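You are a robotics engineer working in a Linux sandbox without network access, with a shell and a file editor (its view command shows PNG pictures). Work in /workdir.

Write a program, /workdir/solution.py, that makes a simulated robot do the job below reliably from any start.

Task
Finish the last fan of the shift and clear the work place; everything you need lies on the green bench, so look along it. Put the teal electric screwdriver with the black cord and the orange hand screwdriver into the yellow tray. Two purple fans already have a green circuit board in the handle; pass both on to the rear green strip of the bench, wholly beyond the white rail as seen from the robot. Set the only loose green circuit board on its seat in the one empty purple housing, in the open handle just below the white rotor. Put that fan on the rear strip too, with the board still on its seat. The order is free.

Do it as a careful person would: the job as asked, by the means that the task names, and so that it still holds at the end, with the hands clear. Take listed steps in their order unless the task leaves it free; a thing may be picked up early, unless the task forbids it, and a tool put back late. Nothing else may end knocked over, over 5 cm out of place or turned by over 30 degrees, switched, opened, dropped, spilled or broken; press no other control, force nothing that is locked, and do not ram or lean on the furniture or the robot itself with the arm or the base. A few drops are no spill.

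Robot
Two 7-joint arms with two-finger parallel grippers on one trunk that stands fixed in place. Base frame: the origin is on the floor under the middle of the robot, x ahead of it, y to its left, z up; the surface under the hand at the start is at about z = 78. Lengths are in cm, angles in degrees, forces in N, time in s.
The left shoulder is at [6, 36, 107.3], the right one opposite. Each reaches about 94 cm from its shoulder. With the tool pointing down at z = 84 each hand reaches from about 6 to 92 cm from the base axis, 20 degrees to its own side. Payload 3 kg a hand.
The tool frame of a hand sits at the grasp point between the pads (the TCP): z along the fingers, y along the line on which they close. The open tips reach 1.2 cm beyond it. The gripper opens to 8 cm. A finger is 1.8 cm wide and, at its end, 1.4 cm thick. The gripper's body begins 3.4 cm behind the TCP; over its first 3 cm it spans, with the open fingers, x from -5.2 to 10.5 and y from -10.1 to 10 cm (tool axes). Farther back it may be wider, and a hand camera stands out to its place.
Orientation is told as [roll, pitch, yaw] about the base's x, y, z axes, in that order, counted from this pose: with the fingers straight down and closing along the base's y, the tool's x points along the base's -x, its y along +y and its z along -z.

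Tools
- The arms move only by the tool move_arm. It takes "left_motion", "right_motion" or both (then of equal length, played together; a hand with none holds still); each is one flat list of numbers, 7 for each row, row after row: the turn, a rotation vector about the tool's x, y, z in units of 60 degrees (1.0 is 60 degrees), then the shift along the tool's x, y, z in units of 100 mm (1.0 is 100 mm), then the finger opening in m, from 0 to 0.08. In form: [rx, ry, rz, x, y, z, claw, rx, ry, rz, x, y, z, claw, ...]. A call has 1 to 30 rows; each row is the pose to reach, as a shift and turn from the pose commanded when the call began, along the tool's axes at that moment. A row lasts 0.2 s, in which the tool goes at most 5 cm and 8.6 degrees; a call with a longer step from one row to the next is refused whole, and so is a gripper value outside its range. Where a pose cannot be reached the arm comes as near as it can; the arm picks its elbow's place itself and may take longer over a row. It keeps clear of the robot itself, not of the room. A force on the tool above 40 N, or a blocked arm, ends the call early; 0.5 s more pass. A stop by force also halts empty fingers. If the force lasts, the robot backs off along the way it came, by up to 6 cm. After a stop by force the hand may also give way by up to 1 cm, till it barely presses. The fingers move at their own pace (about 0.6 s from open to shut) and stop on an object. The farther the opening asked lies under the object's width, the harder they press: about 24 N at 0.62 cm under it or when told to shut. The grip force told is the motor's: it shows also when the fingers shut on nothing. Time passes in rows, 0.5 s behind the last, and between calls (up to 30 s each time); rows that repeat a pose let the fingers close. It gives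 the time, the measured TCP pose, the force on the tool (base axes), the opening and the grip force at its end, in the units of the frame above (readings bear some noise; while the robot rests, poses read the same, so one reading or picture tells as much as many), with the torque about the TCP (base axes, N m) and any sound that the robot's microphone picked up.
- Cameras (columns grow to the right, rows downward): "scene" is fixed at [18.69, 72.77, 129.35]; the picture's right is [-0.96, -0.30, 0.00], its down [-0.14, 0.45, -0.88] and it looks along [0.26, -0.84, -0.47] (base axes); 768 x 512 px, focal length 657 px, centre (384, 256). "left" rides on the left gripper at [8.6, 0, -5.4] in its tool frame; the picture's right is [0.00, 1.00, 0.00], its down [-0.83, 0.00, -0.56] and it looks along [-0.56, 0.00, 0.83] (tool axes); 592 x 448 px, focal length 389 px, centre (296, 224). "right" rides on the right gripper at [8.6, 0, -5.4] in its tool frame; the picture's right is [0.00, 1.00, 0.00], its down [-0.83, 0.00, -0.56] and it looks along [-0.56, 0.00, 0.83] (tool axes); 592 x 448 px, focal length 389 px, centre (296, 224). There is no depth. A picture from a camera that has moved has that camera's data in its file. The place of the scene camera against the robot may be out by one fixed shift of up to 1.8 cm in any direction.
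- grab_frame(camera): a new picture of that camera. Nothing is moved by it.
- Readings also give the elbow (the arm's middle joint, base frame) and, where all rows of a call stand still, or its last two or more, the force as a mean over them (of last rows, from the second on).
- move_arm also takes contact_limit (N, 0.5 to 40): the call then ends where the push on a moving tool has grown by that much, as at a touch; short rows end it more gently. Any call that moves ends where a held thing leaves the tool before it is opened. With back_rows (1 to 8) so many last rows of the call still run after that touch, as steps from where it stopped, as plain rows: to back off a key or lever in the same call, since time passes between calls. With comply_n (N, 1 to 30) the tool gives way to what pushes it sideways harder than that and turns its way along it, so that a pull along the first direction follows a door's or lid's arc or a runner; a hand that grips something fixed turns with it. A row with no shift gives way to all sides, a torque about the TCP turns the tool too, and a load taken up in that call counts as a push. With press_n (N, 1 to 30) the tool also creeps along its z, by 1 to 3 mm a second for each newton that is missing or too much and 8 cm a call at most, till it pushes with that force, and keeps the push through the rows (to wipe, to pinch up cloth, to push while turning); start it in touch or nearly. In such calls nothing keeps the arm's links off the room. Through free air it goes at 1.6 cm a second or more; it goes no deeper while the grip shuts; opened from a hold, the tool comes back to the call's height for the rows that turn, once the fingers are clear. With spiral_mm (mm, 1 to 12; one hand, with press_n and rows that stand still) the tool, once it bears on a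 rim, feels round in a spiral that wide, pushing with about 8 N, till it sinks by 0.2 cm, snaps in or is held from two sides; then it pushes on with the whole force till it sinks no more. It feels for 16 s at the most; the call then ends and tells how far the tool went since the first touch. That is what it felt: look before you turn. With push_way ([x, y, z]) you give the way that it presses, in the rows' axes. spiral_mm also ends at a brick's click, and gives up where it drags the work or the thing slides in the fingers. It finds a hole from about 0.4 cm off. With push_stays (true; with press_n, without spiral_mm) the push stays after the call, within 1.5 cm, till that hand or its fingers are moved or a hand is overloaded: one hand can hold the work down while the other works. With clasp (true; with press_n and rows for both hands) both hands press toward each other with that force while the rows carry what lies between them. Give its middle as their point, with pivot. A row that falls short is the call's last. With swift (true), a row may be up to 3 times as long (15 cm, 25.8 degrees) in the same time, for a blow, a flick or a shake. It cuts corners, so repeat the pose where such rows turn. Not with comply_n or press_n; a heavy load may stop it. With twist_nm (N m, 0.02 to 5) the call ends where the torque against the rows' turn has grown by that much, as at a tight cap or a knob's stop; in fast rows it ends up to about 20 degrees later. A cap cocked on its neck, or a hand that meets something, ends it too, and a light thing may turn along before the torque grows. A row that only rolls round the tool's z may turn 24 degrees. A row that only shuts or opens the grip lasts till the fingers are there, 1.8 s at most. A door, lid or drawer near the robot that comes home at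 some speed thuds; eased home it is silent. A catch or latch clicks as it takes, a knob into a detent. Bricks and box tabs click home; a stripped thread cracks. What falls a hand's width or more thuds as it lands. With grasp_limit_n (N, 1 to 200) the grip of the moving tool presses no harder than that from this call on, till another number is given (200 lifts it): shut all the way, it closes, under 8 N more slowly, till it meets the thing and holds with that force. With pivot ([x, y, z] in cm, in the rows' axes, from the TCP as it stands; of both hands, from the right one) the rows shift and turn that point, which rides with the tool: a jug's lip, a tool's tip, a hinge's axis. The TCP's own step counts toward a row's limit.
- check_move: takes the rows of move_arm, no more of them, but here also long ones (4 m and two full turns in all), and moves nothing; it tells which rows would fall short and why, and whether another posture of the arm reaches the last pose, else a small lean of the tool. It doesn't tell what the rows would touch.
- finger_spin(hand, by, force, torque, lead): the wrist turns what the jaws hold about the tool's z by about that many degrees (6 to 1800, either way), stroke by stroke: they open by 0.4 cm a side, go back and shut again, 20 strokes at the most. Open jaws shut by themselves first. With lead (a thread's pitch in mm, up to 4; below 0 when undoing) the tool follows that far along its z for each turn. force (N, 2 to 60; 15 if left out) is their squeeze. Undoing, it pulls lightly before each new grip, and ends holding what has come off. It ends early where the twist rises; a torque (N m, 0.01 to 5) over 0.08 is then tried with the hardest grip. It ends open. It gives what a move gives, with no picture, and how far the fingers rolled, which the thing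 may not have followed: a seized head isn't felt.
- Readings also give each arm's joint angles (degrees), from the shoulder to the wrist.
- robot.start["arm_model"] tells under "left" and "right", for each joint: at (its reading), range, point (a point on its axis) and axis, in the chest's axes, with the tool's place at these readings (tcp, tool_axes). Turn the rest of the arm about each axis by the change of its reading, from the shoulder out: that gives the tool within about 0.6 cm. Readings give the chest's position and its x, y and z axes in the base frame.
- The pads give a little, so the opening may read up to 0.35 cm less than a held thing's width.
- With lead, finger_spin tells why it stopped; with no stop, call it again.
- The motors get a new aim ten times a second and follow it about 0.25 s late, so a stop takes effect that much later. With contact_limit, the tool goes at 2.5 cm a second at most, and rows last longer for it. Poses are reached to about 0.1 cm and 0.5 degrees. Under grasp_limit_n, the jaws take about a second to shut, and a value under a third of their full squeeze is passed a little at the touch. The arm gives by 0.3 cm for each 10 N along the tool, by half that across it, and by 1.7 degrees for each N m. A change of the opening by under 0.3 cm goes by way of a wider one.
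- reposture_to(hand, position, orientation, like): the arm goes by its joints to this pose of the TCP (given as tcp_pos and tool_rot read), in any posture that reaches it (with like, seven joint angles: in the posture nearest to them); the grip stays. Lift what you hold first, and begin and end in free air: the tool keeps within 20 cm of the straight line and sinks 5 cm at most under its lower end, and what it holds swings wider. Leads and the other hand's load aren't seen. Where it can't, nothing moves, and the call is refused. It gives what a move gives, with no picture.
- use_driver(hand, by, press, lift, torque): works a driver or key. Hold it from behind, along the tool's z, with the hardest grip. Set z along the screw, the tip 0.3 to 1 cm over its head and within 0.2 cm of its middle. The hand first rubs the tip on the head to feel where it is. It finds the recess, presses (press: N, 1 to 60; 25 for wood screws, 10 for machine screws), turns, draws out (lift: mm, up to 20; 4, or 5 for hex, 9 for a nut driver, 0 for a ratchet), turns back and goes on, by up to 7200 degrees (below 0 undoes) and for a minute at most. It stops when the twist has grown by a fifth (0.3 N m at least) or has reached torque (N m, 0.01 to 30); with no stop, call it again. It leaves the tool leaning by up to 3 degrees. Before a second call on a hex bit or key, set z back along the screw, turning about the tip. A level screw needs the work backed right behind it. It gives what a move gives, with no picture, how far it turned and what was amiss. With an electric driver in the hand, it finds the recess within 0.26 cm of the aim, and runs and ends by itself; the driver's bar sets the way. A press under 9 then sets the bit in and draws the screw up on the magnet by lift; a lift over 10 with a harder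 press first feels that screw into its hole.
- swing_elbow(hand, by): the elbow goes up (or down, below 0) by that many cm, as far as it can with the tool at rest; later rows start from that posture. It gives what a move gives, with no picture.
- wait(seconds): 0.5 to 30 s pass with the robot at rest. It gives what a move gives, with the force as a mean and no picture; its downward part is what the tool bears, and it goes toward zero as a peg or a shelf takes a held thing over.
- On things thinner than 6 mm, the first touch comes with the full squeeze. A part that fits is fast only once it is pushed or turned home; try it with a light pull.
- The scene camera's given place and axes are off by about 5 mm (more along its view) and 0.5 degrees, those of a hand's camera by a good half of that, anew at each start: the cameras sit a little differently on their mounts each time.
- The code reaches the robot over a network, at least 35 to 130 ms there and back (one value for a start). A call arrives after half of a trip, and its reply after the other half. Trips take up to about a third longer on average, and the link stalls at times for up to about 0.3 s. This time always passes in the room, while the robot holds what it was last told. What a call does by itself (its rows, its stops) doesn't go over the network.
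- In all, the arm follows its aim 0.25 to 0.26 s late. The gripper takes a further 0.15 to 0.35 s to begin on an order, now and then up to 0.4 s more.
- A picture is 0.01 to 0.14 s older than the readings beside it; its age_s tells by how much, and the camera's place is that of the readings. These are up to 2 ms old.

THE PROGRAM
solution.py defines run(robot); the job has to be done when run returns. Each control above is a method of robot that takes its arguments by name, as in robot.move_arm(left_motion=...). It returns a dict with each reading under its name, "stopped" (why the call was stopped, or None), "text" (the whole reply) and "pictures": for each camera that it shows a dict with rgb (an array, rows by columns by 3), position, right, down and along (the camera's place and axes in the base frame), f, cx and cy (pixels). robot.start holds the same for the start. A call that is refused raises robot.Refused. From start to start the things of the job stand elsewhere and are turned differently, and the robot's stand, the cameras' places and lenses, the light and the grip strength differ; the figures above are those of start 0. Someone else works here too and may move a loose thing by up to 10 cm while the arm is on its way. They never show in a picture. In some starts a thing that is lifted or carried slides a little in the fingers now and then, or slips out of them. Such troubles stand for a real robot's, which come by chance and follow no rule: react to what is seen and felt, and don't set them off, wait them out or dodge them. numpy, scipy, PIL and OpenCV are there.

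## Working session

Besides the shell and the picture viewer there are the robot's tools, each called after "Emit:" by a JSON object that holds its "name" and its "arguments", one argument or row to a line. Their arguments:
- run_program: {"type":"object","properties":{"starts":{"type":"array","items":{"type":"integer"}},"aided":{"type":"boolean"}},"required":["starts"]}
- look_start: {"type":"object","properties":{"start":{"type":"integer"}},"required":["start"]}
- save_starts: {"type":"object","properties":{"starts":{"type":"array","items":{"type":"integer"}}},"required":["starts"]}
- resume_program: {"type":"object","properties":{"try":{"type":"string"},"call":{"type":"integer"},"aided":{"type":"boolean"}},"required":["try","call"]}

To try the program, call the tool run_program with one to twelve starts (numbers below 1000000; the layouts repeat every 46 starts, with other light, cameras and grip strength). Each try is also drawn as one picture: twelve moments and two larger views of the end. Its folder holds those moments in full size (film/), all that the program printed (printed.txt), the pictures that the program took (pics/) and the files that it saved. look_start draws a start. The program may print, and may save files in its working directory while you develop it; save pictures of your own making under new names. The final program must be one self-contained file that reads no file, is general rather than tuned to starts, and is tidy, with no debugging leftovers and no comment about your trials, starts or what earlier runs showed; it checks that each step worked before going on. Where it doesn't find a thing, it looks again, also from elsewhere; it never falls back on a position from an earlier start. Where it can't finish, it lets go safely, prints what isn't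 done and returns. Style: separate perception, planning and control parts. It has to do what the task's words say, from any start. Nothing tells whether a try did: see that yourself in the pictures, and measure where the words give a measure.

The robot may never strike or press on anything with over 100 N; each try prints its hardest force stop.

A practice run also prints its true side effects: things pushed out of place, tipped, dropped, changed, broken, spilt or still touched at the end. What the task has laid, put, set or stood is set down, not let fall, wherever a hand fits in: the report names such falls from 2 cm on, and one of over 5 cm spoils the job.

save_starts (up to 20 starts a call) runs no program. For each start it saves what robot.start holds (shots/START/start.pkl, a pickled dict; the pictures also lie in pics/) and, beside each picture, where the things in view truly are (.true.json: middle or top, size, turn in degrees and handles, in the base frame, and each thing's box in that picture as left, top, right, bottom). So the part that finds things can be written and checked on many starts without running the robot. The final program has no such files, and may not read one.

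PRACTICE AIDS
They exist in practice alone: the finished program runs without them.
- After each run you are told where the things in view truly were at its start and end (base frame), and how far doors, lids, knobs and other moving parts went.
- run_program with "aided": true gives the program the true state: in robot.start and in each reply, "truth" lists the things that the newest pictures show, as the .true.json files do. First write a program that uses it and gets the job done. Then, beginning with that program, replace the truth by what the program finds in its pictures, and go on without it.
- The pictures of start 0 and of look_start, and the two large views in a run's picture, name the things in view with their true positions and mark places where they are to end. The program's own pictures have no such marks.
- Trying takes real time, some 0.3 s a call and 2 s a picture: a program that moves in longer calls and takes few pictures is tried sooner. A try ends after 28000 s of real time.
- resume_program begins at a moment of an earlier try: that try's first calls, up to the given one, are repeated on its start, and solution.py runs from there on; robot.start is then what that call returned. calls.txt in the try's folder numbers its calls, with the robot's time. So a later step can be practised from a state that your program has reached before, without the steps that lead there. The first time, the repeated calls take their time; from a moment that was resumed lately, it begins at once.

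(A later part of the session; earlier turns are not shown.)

Emit:
{"name": "run_program", "arguments": {
  "starts": [9,104,105,15,16,17,18,19]
}}

```text
start 9: the program ran to its end; ended at 1029 s after 582 calls; force stops 0; side effects: none; picture: runs/037_start9/film.png
truly, at the start (base frame, cm): electric screwdriver middle [34.7, -16.0, 79.9], turned 7.0 degrees; yellow tray middle [54.7, -33.6, 80.0], turned 173.0 degrees; hand screwdriver middle [40.6, 28.1, 79.5], turned 0.0 degrees; right finished fan housing middle [68.0, 28.7, 81.3], turned -93.0 degrees; rear bench strip top [89.0, 11.0, 78.0], turned -90.0 degrees; left finished fan housing middle [68.0, 38.0, 81.3], turned -96.0 degrees; circuit board middle [59.9, 3.8, 78.4], turned 172.0 degrees; current fan board seat top [39.5, 12.8, 80.8], turned -110.0 degrees; current fan housing middle [40.2, 12.9, 80.5], turned -110.0 degrees; motor lead middle [39.3, 14.7, 81.6]; display lead middle [38.4, 12.5, 81.6]; wide display plug middle [63.3, 28.7, 81.6], turned 57.0 degrees; current fan rotor middle [44.8, 11.3, 82.0], turned to -0.0 degrees (shut 0.0, open 360.0); narrow motor plug middle [63.4, 38.6, 81.6], turned 4.0 degrees; wide display plug middle [65.3, 35.6, 81.5], turned -96.0 degrees; narrow motor plug middle [65.6, 31.5, 81.5], turned -93.0 degrees
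truly, at the end (base frame, cm): electric screwdriver middle [34.7, -16.0, 79.9], turned 7.0 degrees; yellow tray middle [54.7, -33.6, 80.0], turned 173.0 degrees; hand screwdriver middle [40.6, 28.1, 79.5], turned 0.0 degrees; right finished fan housing middle [86.3, 26.0, 80.5], turned -90.0 degrees; rear bench strip top [89.0, 11.0, 78.0], turned -90.0 degrees; left finished fan housing middle [86.3, 38.0, 80.5], turned -91.0 degrees; circuit board middle [85.0, 12.4, 81.2], turned -121.0 degrees; current fan board seat top [85.0, 12.3, 80.8], turned -120.0 degrees; current fan housing middle [85.7, 12.3, 80.5], turned -120.0 degrees; screwdriver plug middle [62.6, -61.0, 86.5], turned -90.0 degrees; screwdriver cord middle [43.7, -53.7, 78.6]
truly, parts that move: current fan rotor turns from 0 (shut) to 360 (open) degrees: -0 at the start, -0 to 2.9 on the way, 2.8 at the end; voltage knob turns from 0 (shut) to 240 (open) degrees: 0 at the start, 0 to 0 on the way, 0 at the end; right finished fan rotor turns from 0 (shut) to 360 (open) degrees: -0 at the start, -0 to -0 on the way, -0 at the end; direction switch slides from 0 (shut) to 14 (open) mm: 0 at the start, 0 to 0 on the way, 0 at the end; start lever turns from 0 (shut) to 8 (open) degrees: -0 at the start, -0 to -0 on the way, -0 at the end; torque ring turns from 0 (shut) to 180 (open) degrees: 45 at the start, 45 to 45 on the way, 45 at the end; screwdriver bit turns from 0 (shut) to 360 (open) degrees: -0 at the start, -0 to -0 on the way, -0 at the end; tester switch turns from 0 (shut) to 24 (open) degrees: -0 at the start, -0 to -0 on the way, -0 at the end
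board onto its seat: the views of the board do not agree
board onto its seat: the held thing left the fingers
board onto its seat: the fingers met 0.0 cm instead of 0.9 cm
board onto its seat: the hand bears on something
last fan onto the rear strip: the held thing left the fingers
hand screwdriver into the tray: the yellow tray is nowhere to be seen
electric screwdriver into the tray: the yellow tray is nowhere to be seen
hand screwdriver into the tray: the yellow tray is nowhere to be seen
electric screwdriver into the tray: the yellow tray is nowhere to be seen
hand screwdriver into the tray: the yellow tray is nowhere to be seen
electric screwdriver into the tray: the yellow tray is nowhere to be seen
hand screwdriver into the tray: the yellow tray is nowhere to be seen
electric screwdriver into the tray: the yellow tray is nowhere to be seen
Not done: hand screwdriver into the tray; electric screwdriver into the tray

start 104: the program ran to its end; ended at 1132 s after 659 calls; force stops 0; side effects: none; picture: runs/037_start104/film.png
truly, at the start (base frame, cm): electric screwdriver middle [24.7, -20.9, 79.9], turned 7.0 degrees; yellow tray middle [45.5, -37.3, 80.0], turned -93.0 degrees; hand screwdriver middle [29.5, 23.0, 79.5], turned 128.0 degrees; right finished fan housing middle [58.0, 23.7, 81.3], turned -93.0 degrees; rear bench strip top [79.0, 6.0, 78.0], turned -90.0 degrees; left finished fan housing middle [58.0, 33.0, 81.3], turned -96.0 degrees; circuit board middle [51.6, -11.9, 78.4], turned -173.0 degrees; current fan board seat top [29.0, 7.2, 80.8], turned -88.0 degrees; current fan housing middle [29.7, 7.6, 80.5], turned -88.0 degrees; display lead middle [56.3, 23.0, 82.4]; wide display plug middle [53.3,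 23.7, 81.6], turned 57.0 degrees; motor lead middle [57.2, 25.5, 82.6]; fitted circuit board middle [57.3, 23.5, 82.1], turned -93.0 degrees; narrow motor plug middle [55.6, 26.5, 81.5], turned -93.0 degrees; display lead middle [57.0, 31.2, 82.6]; right finished fan rotor middle [62.8, 23.5, 82.8], turned to -0.0 degrees (shut 0.0, open 360.0)
truly, at the end (base frame, cm): electric screwdriver middle [24.7, -20.9, 79.9], turned 7.0 degrees; yellow tray middle [45.5, -37.3, 80.0], turned -93.0 degrees; hand screwdriver middle [29.5, 23.0, 79.5], turned 128.0 degrees; right finished fan housing middle [76.3, 22.0, 80.5], turned -90.0 degrees; rear bench strip top [79.0, 6.0, 78.0], turned -90.0 degrees; left finished fan housing middle [76.0, 34.0, 80.5], turned -90.0 degrees; circuit board middle [71.4, 6.7, 81.2], turned -179.0 degrees; current fan board seat top [71.4, 6.7, 80.8], turned -180.0 degrees; current fan housing middle [71.7, 6.1, 80.5], turned -180.0 degrees; screwdriver plug middle [52.6, -66.0, 86.5], turned -90.0 degrees; screwdriver cord middle [33.6, -59.0, 78.5]
truly, parts that move: right finished fan rotor turns from 0 (shut) to 360 (open) degrees: -0 at the start, -0 to 0.2 on the way, 0.2 at the end; current fan rotor turns from 0 (shut) to 360 (open) degrees: 0 at the start, -1.2 to 4.9 on the way, 4.7 at the end; left finished fan rotor turns from 0 (shut) to 360 (open) degrees: -0 at the start, -0 to 0.7 on the way, 0.7 at the end; direction switch slides from 0 (shut) to 14 (open) mm: 0 at the start, 0 to 0 on the way, 0 at the end; torque ring turns from 0 (shut) to 180 (open) degrees: 45 at the start, 45 to 45 on the way, 45 at the end; screwdriver bit turns from 0 (shut) to 360 (open) degrees: -0 at the start, -0 to -0 on the way,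 -0 at the end; start lever turns from 0 (shut) to 8 (open) degrees: -0 at the start, -0 to -0 on the way, -0 at the end; voltage knob turns from 0 (shut) to 240 (open) degrees: 0 at the start, 0 to 0 on the way, 0 at the end
board onto its seat: the held thing left the fingers
board onto its seat: the held thing left the fingers
hand screwdriver into the tray: the yellow tray is nowhere to be seen
electric screwdriver into the tray: the yellow tray is nowhere to be seen
hand screwdriver into the tray: the yellow tray is nowhere to be seen
electric screwdriver into the tray: the yellow tray is nowhere to be seen
hand screwdriver into the tray: the yellow tray is nowhere to be seen
electric screwdriver into the tray: the yellow tray is nowhere to be seen
hand screwdriver into the tray: the yellow tray is nowhere to be seen
electric screwdriver into the tray: the yellow tray is nowhere to be seen
Not done: hand screwdriver into the tray; electric screwdriver into the tray

start 105: the program ran to its end; ended at 1100 s after 597 calls; force stops 0; side effects: none; picture: runs/037_start105/film.png
truly, at the start (base frame, cm): electric screwdriver middle [24.8, -20.9, 79.9], turned 7.0 degrees; yellow tray middle [45.8, -34.6, 80.0], turned -91.0 degrees; hand screwdriver middle [29.6, 17.5, 79.5], turned -160.0 degrees; right finished fan housing middle [58.0, 23.7, 81.3], turned -93.0 degrees; rear bench strip top [79.0, 6.0, 78.0], turned -90.0 degrees; left finished fan housing middle [58.0, 33.0, 81.3], turned -96.0 degrees; circuit board middle [49.4, -7.7, 78.4], turned 91.0 degrees; current fan housing middle [30.2, 4.0, 80.5], turned -107.0 degrees; display lead middle [57.0, 31.3, 82.6]; motor lead middle [57.2, 25.5, 82.6]; left finished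 fan rotor middle [62.8, 32.5, 82.8], turned to -0.0 degrees (shut 0.0, open 360.0); motor lead middle [56.4, 33.7, 82.4]; fitted circuit board middle [57.3, 32.8, 82.1], turned -96.0 degrees; right finished fan rotor middle [62.8, 23.5, 82.8], turned to -0.0 degrees (shut 0.0, open 360.0); display lead middle [56.3, 23.0, 82.4]; fitted circuit board middle [57.3, 23.5, 82.1], turned -93.0 degrees
truly, at the end (base frame, cm): electric screwdriver middle [24.8, -20.9, 79.9], turned 7.0 degrees; yellow tray middle [45.8, -34.6, 80.0], turned -91.0 degrees; hand screwdriver middle [29.6, 17.5, 79.5], turned -160.0 degrees; right finished fan housing middle [76.5, 20.0, 80.5], turned -89.0 degrees; rear bench strip top [79.0, 6.0, 78.0], turned -90.0 degrees; left finished fan housing middle [76.4, 32.2, 80.5], turned -89.0 degrees; circuit board middle [73.6, 5.0, 81.2], turned -29.0 degrees; current fan board seat top [73.7, 5.1, 80.8], turned -29.0 degrees; current fan housing middle [73.7, 5.8, 80.5], turned -29.0 degrees; screwdriver plug middle [52.6, -66.0, 86.5], turned -90.0 degrees; screwdriver cord middle [33.7, -58.8, 78.5]; motor tester middle [35.5, 75.5, 81.0], turned -90.0 degrees
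truly, parts that move: left finished fan rotor turns from 0 (shut) to 360 (open) degrees: -0 at the start, -0.2 to -0 on the way, -0.2 at the end; right finished fan rotor turns from 0 (shut) to 360 (open) degrees: -0 at the start, -0.3 to -0 on the way, -0.3 at the end; voltage knob turns from 0 (shut) to 240 (open) degrees: 0 at the start, 0 to 0 on the way, 0 at the end; current fan rotor turns from 0 (shut) to 360 (open) degrees: 0 at the start, -2.8 to 0 on the way, -2 at the end; direction switch slides from 0 (shut) to 14 (open) mm: 0 at the start, 0 to 0 on the way, 0 at the end; torque ring turns from 0 (shut) to 180 (open) degrees: 45 at the start, 45 to 45 on the way, 45 at the end; screwdriver bit turns from 0 (shut) to 360 (open) degrees: -0 at the start, -0 to -0 on the way, -0 at the end; start lever turns from 0 (shut) to 8 (open) degrees: -0 at the start, -0 to -0 on the way, -0 at the end
hand screwdriver into the tray: the yellow tray is nowhere to be seen
electric screwdriver into the tray: the yellow tray is nowhere to be seen
hand screwdriver into the tray: the yellow tray is nowhere to be seen
electric screwdriver into the tray: the yellow tray is nowhere to be seen
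hand screwdriver into the tray: the yellow tray is nowhere to be seen
electric screwdriver into the tray: the yellow tray is nowhere to be seen
hand screwdriver into the tray: the yellow tray is nowhere to be seen
electric screwdriver into the tray: the yellow tray is nowhere to be seen
Not done: hand screwdriver into the tray; electric screwdriver into the tray

start 15: the program ran to its end; ended at 1050 s after 562 calls; force stops 1, the hardest at 72 N; side effects: none; picture: runs/037_start15/film.png
truly, at the start (base frame, cm): electric screwdriver middle [24.7, -20.9, 79.9], turned 7.0 degrees; yellow tray middle [45.8, -34.7, 80.0], turned -91.0 degrees; hand screwdriver middle [43.8, 21.6, 79.5], turned -102.0 degrees; right finished fan housing middle [58.0, 23.7, 81.3], turned -93.0 degrees; rear bench strip top [79.0, 6.0, 78.0], turned -90.0 degrees; left finished fan housing middle [58.0, 33.0, 81.3], turned -96.0 degrees; circuit board middle [50.5, -12.8, 78.4], turned -1.0 degrees; current fan board seat top [38.7, 4.2, 80.8], turned -99.0 degrees; current fan housing middle [39.4, 4.4, 80.5], turned -99.0 degrees; right finished fan rotor middle [62.8, 23.5, 82.8], turned to -0.0 degrees (shut 0.0, open 360.0); motor lead middle [57.2, 25.5, 82.6]; left finished fan rotor middle [62.8, 32.5, 82.8], turned to -0.0 degrees (shut 0.0, open 360.0); display lead middle [57.0, 31.2, 82.6]; display lead middle [56.3, 23.0, 82.4]; rotor-side screw middle [58.3, 23.9, 81.8], turned -93.0 degrees; fitted circuit board middle [57.3, 23.5, 82.1], turned -93.0 degrees
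truly, at the end (base frame, cm): electric screwdriver middle [24.7, -20.9, 79.9], turned 7.0 degrees; yellow tray middle [45.8, -34.7, 80.0], turned -91.0 degrees; hand screwdriver middle [43.8, 21.6, 79.5], turned -102.0 degrees; right finished fan housing middle [76.4, 20.1, 80.5], turned -90.0 degrees; rear bench strip top [79.0, 6.0, 78.0], turned -90.0 degrees; left finished fan housing middle [76.4, 32.1, 80.5], turned -90.0 degrees; circuit board middle [73.0, 6.5, 81.2], turned -150.0 degrees; current fan board seat top [73.0, 6.5, 80.8], turned -150.0 degrees; current fan housing middle [73.6, 6.1, 80.5], turned -150.0 degrees; screwdriver plug middle [52.6, -66.0, 86.5], turned -90.0 degrees; voltage knob middle [35.8, 69.7, 84.9], turned to 0.0 degrees (shut 0.0, open 240.0); tester switch middle [29.7, 69.7, 83.9], turned to -0.0 degrees (shut 0.0, open 24.0); screwdriver cord middle [33.7, -58.8, 78.5]; motor tester middle [35.5, 75.5, 81.0], turned -90.0 degrees; tester cord middle [49.3, 80.3, 79.0]; tester plug middle [52.6, 89.0, 86.5], turned -90.0 degrees
truly, parts that move: right finished fan rotor turns from 0 (shut) to 360 (open) degrees: -0 at the start, -0.1 to -0 on the way, -0.1 at the end; left finished fan rotor turns from 0 (shut) to 360 (open) degrees: -0 at the start, -0 to 0.1 on the way, 0.1 at the end; voltage knob turns from 0 (shut) to 240 (open) degrees: 0 at the start, 0 to 0 on the way, 0 at the end; current fan rotor turns from 0 (shut) to 360 (open) degrees: 0 at the start, -45.7 to 1.4 on the way, -42.8 at the end; tester switch turns from 0 (shut) to 24 (open) degrees: -0 at the start, -0 to -0 on the way, -0 at the end; direction switch slides from 0 (shut) to 14 (open) mm: 0 at the start, 0 to 0 on the way, 0 at the end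; torque ring turns from 0 (shut) to 180 (open) degrees: 45 at the start, 45 to 45 on the way, 45 at the end; screwdriver bit turns from 0 (shut) to 360 (open) degrees: -0 at the start, -0 to -0 on the way, -0 at the end
last fan onto the rear strip: the held thing left the fingers
hand screwdriver into the tray: the yellow tray is nowhere to be seen
electric screwdriver into the tray: the yellow tray is nowhere to be seen
hand screwdriver into the tray: the yellow tray is nowhere to be seen
electric screwdriver into the tray: the yellow tray is nowhere to be seen
hand screwdriver into the tray: the yellow tray is nowhere to be seen
electric screwdriver into the tray: the yellow tray is nowhere to be seen
hand screwdriver into the tray: the yellow tray is nowhere to be seen
electric screwdriver into the tray: the yellow tray is nowhere to be seen
Not done: hand screwdriver into the tray; electric screwdriver into the tray

start 16: the program ran to its end; ended at 1122 s after 626 calls; force stops 0; side effects: none; picture: runs/037_start16/film.png
truly, at the start (base frame, cm): electric screwdriver middle [24.7, -20.9, 79.9], turned 7.0 degrees; yellow tray middle [45.8, -34.7, 80.0], turned -91.0 degrees; hand screwdriver middle [39.3, 23.5, 79.5], turned 88.0 degrees; right finished fan housing middle [58.0, 23.7, 81.3], turned -93.0 degrees; rear bench strip top [79.0, 6.0, 78.0], turned -90.0 degrees; left finished fan housing middle [58.0, 33.0, 81.3], turned -96.0 degrees; circuit board middle [48.0, 14.3, 78.4], turned -22.0 degrees; current fan board seat top [35.7, 2.9, 80.8], turned 94.0 degrees; current fan housing middle [35.0, 2.5, 80.5], turned 94.0 degrees; display lead middle [57.0, 31.2, 82.6]; left finished fan rotor middle [62.8, 32.5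, 82.8], turned to -0.0 degrees (shut 0.0, open 360.0); motor lead middle [56.5, 33.7, 82.4]; motor lead middle [57.2, 25.5, 82.6]; fitted circuit board middle [57.3, 32.8, 82.1], turned -96.0 degrees; right finished fan rotor middle [62.8, 23.5, 82.8], turned to -0.0 degrees (shut 0.0, open 360.0); wide display plug middle [55.3, 30.6, 81.5], turned -96.0 degrees
truly, at the end (base frame, cm): electric screwdriver middle [24.7, -20.9, 79.9], turned 7.0 degrees; yellow tray middle [45.8, -34.7, 80.0], turned -91.0 degrees; hand screwdriver middle [39.3, 23.5, 79.5], turned 88.0 degrees; right finished fan housing middle [76.2, 21.6, 80.5], turned -91.0 degrees; left finished fan housing middle [76.3, 34.0, 80.5], turned -90.0 degrees; circuit board middle [77.1, 10.2, 81.2], turned 91.0 degrees; current fan board seat top [77.1, 10.3, 80.8], turned 90.0 degrees; current fan housing middle [76.4, 9.9, 80.5], turned 90.0 degrees; screwdriver plug middle [52.6, -66.0, 86.5], turned -90.0 degrees; screwdriver cord middle [33.7, -58.8, 78.5]
truly, parts that move: left finished fan rotor turns from 0 (shut) to 360 (open) degrees: -0 at the start, -0 to 0.1 on the way, 0.1 at the end; right finished fan rotor turns from 0 (shut) to 360 (open) degrees: -0 at the start, -2.3 to -0 on the way, -2.3 at the end; current fan rotor turns from 0 (shut) to 360 (open) degrees: 0 at the start, -1.2 to 5.5 on the way, 5 at the end; direction switch slides from 0 (shut) to 14 (open) mm: 0 at the start, 0 to 0 on the way, 0 at the end; torque ring turns from 0 (shut) to 180 (open) degrees: 45 at the start, 45 to 45 on the way, 45 at the end; screwdriver bit turns from 0 (shut) to 360 (open) degrees: -0 at the start, -0 to -0 on the way, -0 at the end; start lever turns from 0 (shut) to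 8 (open) degrees: -0 at the start, -0 to -0 on the way, -0 at the end; voltage knob turns from 0 (shut) to 240 (open) degrees: 0 at the start, 0 to 0 on the way, 0 at the end
second finished fan onto the rear strip: the held thing met something on its way down
hand screwdriver into the tray: the yellow tray is nowhere to be seen
electric screwdriver into the tray: the yellow tray is nowhere to be seen
hand screwdriver into the tray: the yellow tray is nowhere to be seen
electric screwdriver into the tray: the yellow tray is nowhere to be seen
hand screwdriver into the tray: the yellow tray is nowhere to be seen
electric screwdriver into the tray: the yellow tray is nowhere to be seen
hand screwdriver into the tray: the yellow tray is nowhere to be seen
electric screwdriver into the tray: the yellow tray is nowhere to be seen
Not done: hand screwdriver into the tray; electric screwdriver into the tray

start 17: the program ran to its end; ended at 962 s after 554 calls; force stops 0; side effects: none; picture: runs/037_start17/film.png
truly, at the start (base frame, cm): electric screwdriver middle [34.7, -26.0, 79.9], turned 7.0 degrees; yellow tray middle [55.8, -39.7, 80.0], turned -91.0 degrees; hand screwdriver middle [41.5, 14.3, 79.5], turned -46.0 degrees; right finished fan housing middle [68.0, 18.7, 81.3], turned -93.0 degrees; rear bench strip top [89.0, 1.0, 78.0], turned -90.0 degrees; left finished fan housing middle [68.0, 28.0, 81.3], turned -96.0 degrees; circuit board middle [62.8, 10.1, 78.4], turned 133.0 degrees; current fan board seat top [42.1, -0.3, 80.8], turned -89.0 degrees; current fan housing middle [42.8, 0.0, 80.5], turned -89.0 degrees; narrow motor plug middle [63.4, 28.6, 81.6], turned 4.0 degrees; wide display plug middle [63.3,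 18.7, 81.6], turned 57.0 degrees; display lead middle [67.0, 26.2, 82.6]; motor lead middle [67.2, 20.5, 82.6]; wide display plug middle [65.3, 25.6, 81.5], turned -96.0 degrees; motor lead middle [66.5, 28.7, 82.4]; narrow motor plug middle [65.6, 21.5, 81.5], turned -93.0 degrees
truly, at the end (base frame, cm): electric screwdriver middle [34.7, -26.0, 79.9], turned 7.0 degrees; yellow tray middle [55.8, -39.7, 80.0], turned -91.0 degrees; hand screwdriver middle [41.5, 14.3, 79.5], turned -46.0 degrees; right finished fan housing middle [86.5, 16.1, 80.5], turned -91.0 degrees; rear bench strip top [89.0, 1.0, 78.0], turned -90.0 degrees; left finished fan housing middle [86.9, 27.9, 80.5], turned -90.0 degrees; circuit board middle [85.8, -14.3, 81.2], turned -90.0 degrees; current fan board seat top [85.8, -14.4, 80.8], turned -91.0 degrees; current fan housing middle [86.5, -14.1, 80.5], turned -91.0 degrees; voltage knob middle [45.8, 64.7, 84.9], turned to 0.0 degrees (shut 0.0, open 240.0); tester switch middle [39.7, 64.7, 83.9], turned to -0.0 degrees (shut 0.0, open 24.0); motor tester middle [45.5, 70.5, 81.0], turned -90.0 degrees; screwdriver cord middle [43.7, -63.8, 78.5]; screwdriver plug middle [62.6, -71.0, 86.5], turned -90.0 degrees; tester cord middle [59.3, 75.3, 79.0]; tester plug middle [62.6, 84.0, 86.5], turned -90.0 degrees
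truly, parts that move: voltage knob turns from 0 (shut) to 240 (open) degrees: 0 at the start, 0 to 0 on the way, 0 at the end; tester switch turns from 0 (shut) to 24 (open) degrees: -0 at the start, -0 to -0 on the way, -0 at the end; direction switch slides from 0 (shut) to 14 (open) mm: 0 at the start, 0 to 0 on the way, 0 at the end; current fan rotor turns from 0 (shut) to 360 (open) degrees: 0 at the start, 0 to 1.9 on the way, 1.9 at the end; start lever turns from 0 (shut) to 8 (open) degrees: -0 at the start, -0 to -0 on the way, -0 at the end; screwdriver bit turns from 0 (shut) to 360 (open) degrees: -0 at the start, -0 to -0 on the way, -0 at the end; torque ring turns from 0 (shut) to 180 (open) degrees: 45 at the start, 45 to 45 on the way, 45 at the end; right finished fan rotor turns from 0 (shut) to 360 (open) degrees: -0 at the start, -0 to 0.2 on the way, 0.2 at the end
hand screwdriver into the tray: the yellow tray is nowhere to be seen
electric screwdriver into the tray: the yellow tray is nowhere to be seen
hand screwdriver into the tray: the yellow tray is nowhere to be seen
electric screwdriver into the tray: the yellow tray is nowhere to be seen
hand screwdriver into the tray: the yellow tray is nowhere to be seen
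electric screwdriver into the tray: the yellow tray is nowhere to be seen
hand screwdriver into the tray: the yellow tray is nowhere to be seen
electric screwdriver into the tray: the yellow tray is nowhere to be seen
Not done: hand screwdriver into the tray; electric screwdriver into the tray

start 18: the program ran to its end; ended at 1149 s after 652 calls; force stops 0; side effects: none; picture: runs/037_start18/film.png
truly, at the start (base frame, cm): electric screwdriver middle [34.7, -21.0, 79.9], turned 7.0 degrees; yellow tray middle [55.8, -34.7, 80.0], turned -91.0 degrees; hand screwdriver middle [40.3, 25.4, 79.5], turned -172.0 degrees; right finished fan housing middle [68.0, 23.7, 81.3], turned -93.0 degrees; rear bench strip top [89.0, 6.0, 78.0], turned -90.0 degrees; left finished fan housing middle [68.0, 33.0, 81.3], turned -96.0 degrees; circuit board middle [57.0, 1.2, 78.4], turned 96.0 degrees; current fan board seat top [37.7, 9.5, 80.8], turned -142.0 degrees; current fan housing middle [38.4, 9.2, 80.5], turned -142.0 degrees; wide display plug middle [63.3, 23.7, 81.6], turned 57.0 degrees; display lead middle [66.3, 23.0, 82.4]; motor lead middle [67.2, 25.5, 82.6]; narrow motor plug middle [63.4, 33.6, 81.6], turned 4.0 degrees; narrow motor plug middle [65.6, 26.5, 81.5], turned -93.0 degrees; display lead middle [67.0, 31.2, 82.6]; wide display plug middle [65.3, 30.6, 81.5], turned -96.0 degrees
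truly, at the end (base frame, cm): electric screwdriver middle [34.7, -21.0, 79.9], turned 7.0 degrees; yellow tray middle [55.8, -34.7, 80.0], turned -91.0 degrees; hand screwdriver middle [40.3, 25.4, 79.5], turned -172.0 degrees; right finished fan housing middle [86.5, 20.0, 80.5], turned -90.0 degrees; rear bench strip top [89.0, 6.0, 78.0], turned -90.0 degrees; left finished fan housing middle [86.4, 32.1, 80.5], turned -90.0 degrees; circuit board middle [81.5, -17.0, 81.2], turned -180.0 degrees; current fan board seat top [81.4, -17.0, 80.8], turned 180.0 degrees; current fan housing middle [81.7, -17.6, 80.5], turned 180.0 degrees; voltage knob middle [45.8, 69.7, 84.9], turned to 0.0 degrees (shut 0.0, open 240.0); screwdriver plug middle [62.6, -66.0, 86.5], turned -90.0 degrees; screwdriver cord middle [43.7, -58.8, 78.5]; motor tester middle [45.5, 75.5, 81.0], turned -90.0 degrees; tester cord middle [59.3, 80.3, 79.0]; tester plug middle [62.6, 89.0, 86.5], turned -90.0 degrees
truly, parts that move: voltage knob turns from 0 (shut) to 240 (open) degrees: 0 at the start, 0 to 0 on the way, 0 at the end; tester switch turns from 0 (shut) to 24 (open) degrees: -0 at the start, -0 to -0 on the way, -0 at the end; current fan rotor turns from 0 (shut) to 360 (open) degrees: 0 at the start, -0.3 to 2.9 on the way, 2.8 at the end; screwdriver bit turns from 0 (shut) to 360 (open) degrees: -0 at the start, -0 to -0 on the way, -0 at the end; torque ring turns from 0 (shut) to 180 (open) degrees: 45 at the start, 45 to 45 on the way, 45 at the end; right finished fan rotor turns from 0 (shut) to 360 (open) degrees: -0 at the start, -0.9 to -0 on the way, -0.9 at the end; direction switch slides from 0 (shut) to 14 (open) mm: 0 at the start, 0 to 0 on the way,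 0 at the end; start lever turns from 0 (shut) to 8 (open) degrees: -0 at the start, -0 to -0 on the way, -0 at the end
board onto its seat: the views of the board do not agree
board onto its seat: the left arm fell short
hand screwdriver into the tray: the yellow tray is nowhere to be seen
electric screwdriver into the tray: the yellow tray is nowhere to be seen
hand screwdriver into the tray: the yellow tray is nowhere to be seen
electric screwdriver into the tray: the yellow tray is nowhere to be seen
hand screwdriver into the tray: the yellow tray is nowhere to be seen
electric screwdriver into the tray: the yellow tray is nowhere to be seen
hand screwdriver into the tray: the yellow tray is nowhere to be seen
electric screwdriver into the tray: the yellow tray is nowhere to be seen
Not done: hand screwdriver into the tray; electric screwdriver into the tray

start 19: the program ran to its end; ended at 1018 s after 584 calls; force stops 0; side effects: none; picture: runs/037_start19/film.png
truly, at the start (base frame, cm): electric screwdriver middle [34.7, -21.0, 79.9], turned 7.0 degrees; yellow tray middle [55.8, -34.7, 80.0], turned -91.0 degrees; hand screwdriver middle [55.7, 26.5, 79.5], turned 89.0 degrees; right finished fan housing middle [68.0, 23.7, 81.3], turned -93.0 degrees; rear bench strip top [89.0, 6.0, 78.0], turned -90.0 degrees; left finished fan housing middle [68.0, 33.0, 81.3], turned -96.0 degrees; circuit board middle [49.1, 1.0, 78.4], turned 22.0 degrees; current fan board seat top [40.5, 13.6, 80.8], turned 79.0 degrees; current fan housing middle [39.8, 13.4, 80.5], turned 79.0 degrees; display lead middle [67.0, 31.2, 82.6]; motor lead middle [66.5, 33.7, 82.4]; motor lead middle [67.2, 25.5, 82.6]; fitted circuit board middle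 [67.3, 32.7, 82.1], turned -96.0 degrees; wide display plug middle [65.3, 30.6, 81.5], turned -96.0 degrees; narrow motor plug middle [63.4, 33.6, 81.6], turned 4.0 degrees; display lead middle [66.3, 23.0, 82.4]
truly, at the end (base frame, cm): electric screwdriver middle [34.7, -21.0, 79.9], turned 7.0 degrees; yellow tray middle [55.8, -34.7, 80.0], turned -91.0 degrees; hand screwdriver middle [55.7, 26.5, 79.5], turned 89.0 degrees; right finished fan housing middle [86.4, 19.9, 80.5], turned -91.0 degrees; rear bench strip top [89.0, 6.0, 78.0], turned -90.0 degrees; left finished fan housing middle [86.5, 31.8, 80.5], turned -90.0 degrees; circuit board middle [81.7, -8.9, 81.2], turned 1.0 degrees; current fan board seat top [81.7, -8.8, 80.8], turned 1.0 degrees; current fan housing middle [81.4, -8.2, 80.5], turned 1.0 degrees; voltage knob middle [45.8, 69.7, 84.9], turned to 0.0 degrees (shut 0.0, open 240.0); screwdriver plug middle [62.6, -66.0, 86.5], turned -90.0 degrees; screwdriver cord middle [43.7, -58.8, 78.5]; motor tester middle [45.5, 75.5, 81.0], turned -90.0 degrees; tester cord middle [59.3, 80.3, 79.0]; tester plug middle [62.6, 89.0, 86.5], turned -90.0 degrees
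truly, parts that move: voltage knob turns from 0 (shut) to 240 (open) degrees: 0 at the start, 0 to 0 on the way, 0 at the end; tester switch turns from 0 (shut) to 24 (open) degrees: -0 at the start, -0 to -0 on the way, -0 at the end; current fan rotor turns from 0 (shut) to 360 (open) degrees: 0 at the start, 0 to 4.3 on the way, 3.8 at the end; screwdriver bit turns from 0 (shut) to 360 (open) degrees: -0 at the start, -0 to -0 on the way, -0 at the end; right finished fan rotor turns from 0 (shut) to 360 (open) degrees: -0 at the start, -0 to -0 on the way, -0 at the end; direction switch slides from 0 (shut) to 14 (open) mm: 0 at the start, 0 to 0 on the way, 0 at the end; start lever turns from 0 (shut) to 8 (open) degrees: -0 at the start, -0 to -0 on the way, -0 at the end; torque ring turns from 0 (shut) to 180 (open) degrees: 45 at the start, 45 to 45 on the way, 45 at the end
board onto its seat: the held thing left the fingers
hand screwdriver into the tray: the yellow tray is nowhere to be seen
electric screwdriver into the tray: the yellow tray is nowhere to be seen
hand screwdriver into the tray: the yellow tray is nowhere to be seen
electric screwdriver into the tray: the yellow tray is nowhere to be seen
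hand screwdriver into the tray: the yellow tray is nowhere to be seen
electric screwdriver into the tray: the yellow tray is nowhere to be seen
hand screwdriver into the tray: the yellow tray is nowhere to be seen
electric screwdriver into the tray: the yellow tray is nowhere to be seen
Not done: hand screwdriver into the tray; electric screwdriver into the tray
```

```bash
cd /workdir && cat mk.sh && wc -l src/*.py && cat src/c3_bench.py
```

```text
#!/bin/bash
cat src/a_head.py src/b_models.py src/c0_view.py src/c1_fit.py src/c2_search.py src/c3_bench.py src/d_plan.py src/d2_plan.py src/e_control.py src/f_job.py "$@" > solution.py
python -c "import ast;ast.parse(open('solution.py').read())"
  116 src/a_head.py
  331 src/b_models.py
   93 src/c0_view.py
   95 src/c1_fit.py
   64 src/c2_search.py
  239 src/c3_bench.py
  193 src/d2_plan.py
  104 src/d_plan.py
  163 src/e_control.py
  410 src/f_job.py
 1808 total


def refine(model, views, place):
    """A match brought to its edges."""
    fit = max((snap_outline(model.edges, views, [place.raised(level).turned(turn) for turn in (-3, 0, 3)], model.grain)
               for level in model.levels), key=lambda fit: fit.support)
    for start in (place, fit.pose.at_height(BENCH_Z)):
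        if model is FAN and fit.support < 0.8:
            leaning = fit_leaning_fan(views, start)
            fit = leaning if leaning.support > fit.support + 0.1 else fit
    return fit


def fit_leaning_fan(views, place):
    """The full pose of a fan that may stand half on the rail."""
    pivot = pose(0.0, -1.0, 3.6)
    places = [(place @ pivot).raised(lift) @ pose(0, 0, 0, *angles) @ pivot.inverse()
              for lift in (0.0, 0.7, 1.4) for angles in product((-2.5, 0.0, 2.5), (-7, 0, 7), range(-12, 13, 3))]
    return snap_outline(FAN.edges, views, places, 1.3, FREE, tries=8)


def fit_leaning_driver(model, views, place):
    """The full pose of a screwdriver that may lie on the edge of something, from views of both sides."""
    _, place = max((climb(model, views, place.raised(lift).values, ROUND) for lift in (0.0, 1.5, 3.0)), key=lambda match: match[0])
    return snap_outline(model.edges, views, [place], 0.5, ROUND)


def mount_from_fingers(picture, tool):
    """A camera's correction, from where it sees its own open fingers, and the support for it."""
    view = View(picture, tool, WIDE_OPEN, np.zeros(6))
    view.clear = view.mask([])
    fit = fit_outline(finger_edges(WIDE_OPEN), [view], tool @ NEAR_FACE, np.zeros(6), (0.6, 0.4, 0.25, 0.12, 0.07, 0.05), True)
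    return view.mount, fit.support


def mount_from_fan(views, fan):
    """Correct the camera that took these views, from all sides of a fan; gives the fan's fit."""
    points = np.vstack([edge.points for edge in FAN_SHELL])[::4]
    pixels = [view.project(snap_outline(FAN_SHELL, [view], [fan], 0.8, LEVEL).pose.world(points)) for view in views]

    def misses(state):
        world = pose(*state[:2], fan.pos[2], state[2]).world(points)
        return np.r_[np.ravel([view.project(world, state[3:]) for view in views] - np.array(pixels)), 2.0 * state[3:] / MOUNT_LEEWAY]

    state = least_squares(misses, np.r_[fan.pos[:2], fan.yaw, views[0].mount]).x
    views[0].mount[:] = state[3:]
    return fit_outline(FAN_SHELL, views, pose(*state[:2], fan.pos[2], state[2]), FLAT, (0.12, 0.07, 0.05), True)


def find_rail(views):
    places = np.array([(x, 0, BENCH_Z, yaw, 0, 0) for x in np.arange(45.0, 90.0, RAIL.grain) for yaw in np.arange(-10.0, 10.1, 1.0)])
    scores = agreement(RAIL, views, places)
    if scores.max() < RAIL.pass_mark:
        return None
    return fit_outline(RAIL.edges, views, pose(*places[scores.argmax()]), FLAT, (0.8, 0.4)).pose


def emptiness(view, fan):
    """How much more a fan's seat looks bare than covered by a board."""
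    return (fit_outline(EMPTY_SEAT, [view], fan, FLAT, (0.1, 0.05)).support
            - snap_outline(BOARD.edges, [view], [fan @ SEAT], 0.3).support)


def fit_tilted_board(views, place):
    """The board's full pose, from views of several sides."""
    starts = [replace(place, pitch=place.pitch + pitch, roll=place.roll + roll)
              for pitch, roll in ((0, 0), (-12, 0), (12, 0), (-8, 8), (-8, -8))]
    return max((fit_outline(BOARD.edges, views, start, FREE) for start in starts), key=lambda fit: fit.support)


def board_on_fan(view, fan):
    """Where the board lies on a fan, or None."""
    places = [fan.pose @ SEAT]
    for place in search(replace(BOARD, pass_mark=0.0), [view], lambda spots: gaps(spots, fan.discs).min(axis=1) < 0.0,
                        level=fan.pose.pos[2] + 2.9):
        places += [replace(place, pitch=pitch) for pitch in (0.0, 20.0)]
    fit = max((snap_outline(BOARD.edges, [view], [place], 0.4, FREE) for place in places), key=lambda fit: fit.support)
    return fit.pose if fit.support > 0.58 else None


def board_in_hand(view, hold):
    """The hand's true pose in the frame of the board that it holds, or None; hold is what that pose last was."""
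    expected = view.tool @ hold.inverse()
    best = fit_outline(HELD_BOARD, [view], expected, FREE, (0.15, 0.1, 0.07, 0.05))
    for pitch, radius, handicap in ((0.0, 0.2, 0.02), *((pitch, 0.5, 0.1) for pitch in (10.0, -10.0, 22.0, -22.0))):
        if best.support < 0.78:
            fit = snap_outline(HELD_BOARD, [view], [expected @ pose(0, 0, 0, pitch=pitch)], radius, FREE)
            best = fit if fit.support > best.support + handicap else best
    return best.pose.inverse() @ view.tool if best.support > 0.57 else None


def fan_under_hand(view, fan):
    """A fan's pose as seen past the held board, or None; a touch on its handle tips it a little."""
    fits = (snap_outline(FAN_ASLANT, [view], [fan.turned(turn) for turn in np.arange(-most, most + 0.1, 2.5)], radius, LEVEL)
            for most, radius in ((5.0, 0.8), (25.0, 1.5)))
    for level in fits:
        tipped = fit_outline(FAN_ASLANT, [view], level.pose, FREE)
        fit = tipped if tipped.support > level.support + 0.04 else level
        if fit.support > 0.6:
            return fit.pose
    return None


def lead_crosses(view, points):
    return view.sample("red", view.project(points)).max() > 0.5


def is_near(place, goal, within, degrees):
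    return distance(place, goal) < within and turn_between(place, goal) < degrees


def is_seated(board, gap=0.14):
    """Whether a board, given in its fan's frame, lies on the seat or at most a gap above it."""
    off = board.pos - SEAT.pos
    return np.linalg.norm(off[:2]) < 0.25 and off[2] < gap and board.tilt < 4.0 and abs(board.yaw) < 6.0


def is_over_seat(board):
    """Whether a board, given in its fan's frame, lies over the seat, if only on a lead."""
    off = board.pos - SEAT.pos
    return np.linalg.norm(off[:2]) < 0.4 and off[2] < 0.55 and board.tilt < 10.0


@dataclass(eq=False)
class Thing:
    """Something on the bench; its pose is None until it has been seen."""
    model: Model
    pose: Pose = None

    @property
    def discs(self):
        return self.discs_at(self.pose)

    def discs_at(self, place):
        """The discs (x, y, radius, top) that would cover it there."""
        outline = np.array(self.model.outline)
        tops = place.world(outline[:, [0, 1, 3]])
        return np.c_[tops[:, :2], outline[:, 2], tops[:, 2]]

    def middle_at(self, place):
        discs = self.discs_at(place)
        low, high = discs.min(axis=0), discs.max(axis=0)
        return np.r_[(low[:2] + high[:2]) / 2, 0.4 * place.pos[2] + 0.6 * high[3]]

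    @contextmanager
    def supposed_at(self, place):
        actual, self.pose = self.pose, place
        try:
            yield
        finally:
            self.pose = actual

    def still_in(self, view):
        fit = fit_outline(self.model.edges, [view], self.pose)
        return fit.support > 0.7 * self.model.least_support and distance(fit.pose, self.pose) < 0.6


class Bench:
    """What is known of the work place."""
    CELLS = np.stack(np.meshgrid(np.arange(10.0, 110.0), np.arange(-90.0, 90.0), BENCH_Z, indexing="ij"), axis=-1)[:, :, 0]

    def __init__(self):
        self.tray, self.screw_box, self.board = Thing(TRAY), Thing(SCREW_BOX), Thing(BOARD)
        self.drivers, self.fans = [Thing(MANUAL), Thing(ELECTRIC)], [Thing(FAN) for _ in range(3)]
        self.large = [self.tray, *self.fans, *self.drivers, self.screw_box]
        self.rail = self.open_fan = None
        self.green = np.zeros(self.CELLS.shape[:2], bool)
        self.top, self.free_space = np.zeros(self.green.shape), np.zeros(self.green.shape)

    def is_on_fan(self, thing):
        return thing is self.board and thing.pose.pos[2] > BENCH_Z + 2.0

    def obstacles(self, *but):
        things = [thing for thing in (*self.large, self.board) if thing.pose is not None and thing not in but and not self.is_on_fan(thing)]
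        return np.vstack([np.empty((0, 4)), *(thing.discs for thing in things)])

    def map_values(self, chart, points):
        return ndimage.map_coordinates(chart, (points[:, :2] - self.CELLS[0, 0, :2]).T, order=1)

    def room(self, points):
        """How far these points are from the bench's edge and from large things of no known kind."""
        return self.map_values(self.free_space, points)

    def read(self, views):
        """Take what is still unknown from views of the whole bench."""
        self.rail = self.rail or find_rail(views)
        for view in views:
            self.green |= view.shows(self.CELLS) & (view.sample("bench", view.project(self.CELLS)) > 0.5)
        cells = cv2.findNonZero(cv2.medianBlur(self.green.astype(np.uint8), 5))
        if cells is not None:
            cv2.fillConvexPoly(self.top, cv2.convexHull(cells), 1.0)
        for thing in self.large:
            if thing.pose is None:
                thing.pose = next(iter(self.candidates(thing, views)), None)
        covered = gaps(self.CELLS, self.obstacles()).min(axis=-1, initial=np.inf) < 1.5
        self.free_space = ndimage.distance_transform_edt(ndimage.median_filter(self.green | covered, 9))
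        if self.board.pose is None:
            self.board.pose = next(iter(self.candidates(self.board, views)), None)

    def matches(self, thing, views, allowed, count):
        """The likeliest poses of a thing on the bench or, for a screwdriver, on top of something."""
        return (search(thing.model, views, allowed, count)
                or (search(thing.model, views, allowed, count, BENCH_Z + 2.0) if thing in self.drivers else []))

    def candidates(self, thing, views):
        """The likeliest poses of a thing, apart from where others lie."""
        others = self.obstacles(thing, self.board, self.tray if thing in self.drivers else None)

        def allowed(spots):
            beside_others = gaps(spots, others).min(axis=1, initial=np.inf) > 0.0
            return beside_others & (self.room(spots) > 1.0 if thing is self.board else self.map_values(self.top, spots) > 0.9)

        return self.matches(thing, views, allowed, 3)

    def fit_near(self, thing, view, guess):
        """A thing's fit in a close look, or None if it does not lie about where it was guessed to."""
        places = self.matches(thing, [view], lambda spots: gaps(spots, thing.discs_at(guess)).min(axis=1) < 1.0, 1)
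        return refine(thing.model, [view], places[0]) if places else None

    def may_lean(self, thing, place):
        """Whether a thing that seems to be at this place may lie partly on something else."""
        discs = thing.discs_at(place)
        return (place.pos[2] > BENCH_Z + 1.0 or self.touches_rail(discs)
                or (gaps(discs, self.obstacles(thing)) - discs[:, 2:3]).min(initial=np.inf) < -0.8)

    def past_rail(self, discs):
        """How far each disc lies beyond the rail's far edge."""
        return self.rail.local(discs[:, :3])[:, 0] - discs[:, 2] - RAIL_HALF_WIDTH

    def short_of_rail(self, discs):
        """How far each disc lies before the rail's near edge."""
        return -self.rail.local(discs[:, :3])[:, 0] - discs[:, 2] - RAIL_HALF_WIDTH

    def touches_rail(self, discs):
        return bool((np.maximum(self.past_rail(discs), self.short_of_rail(discs)) < 0.0).any())

    def in_tray(self, discs):
        return bool((np.abs(self.tray.pose.local(discs[:, :3])[:, :2]) < TRAY_INSIDE).all())
```

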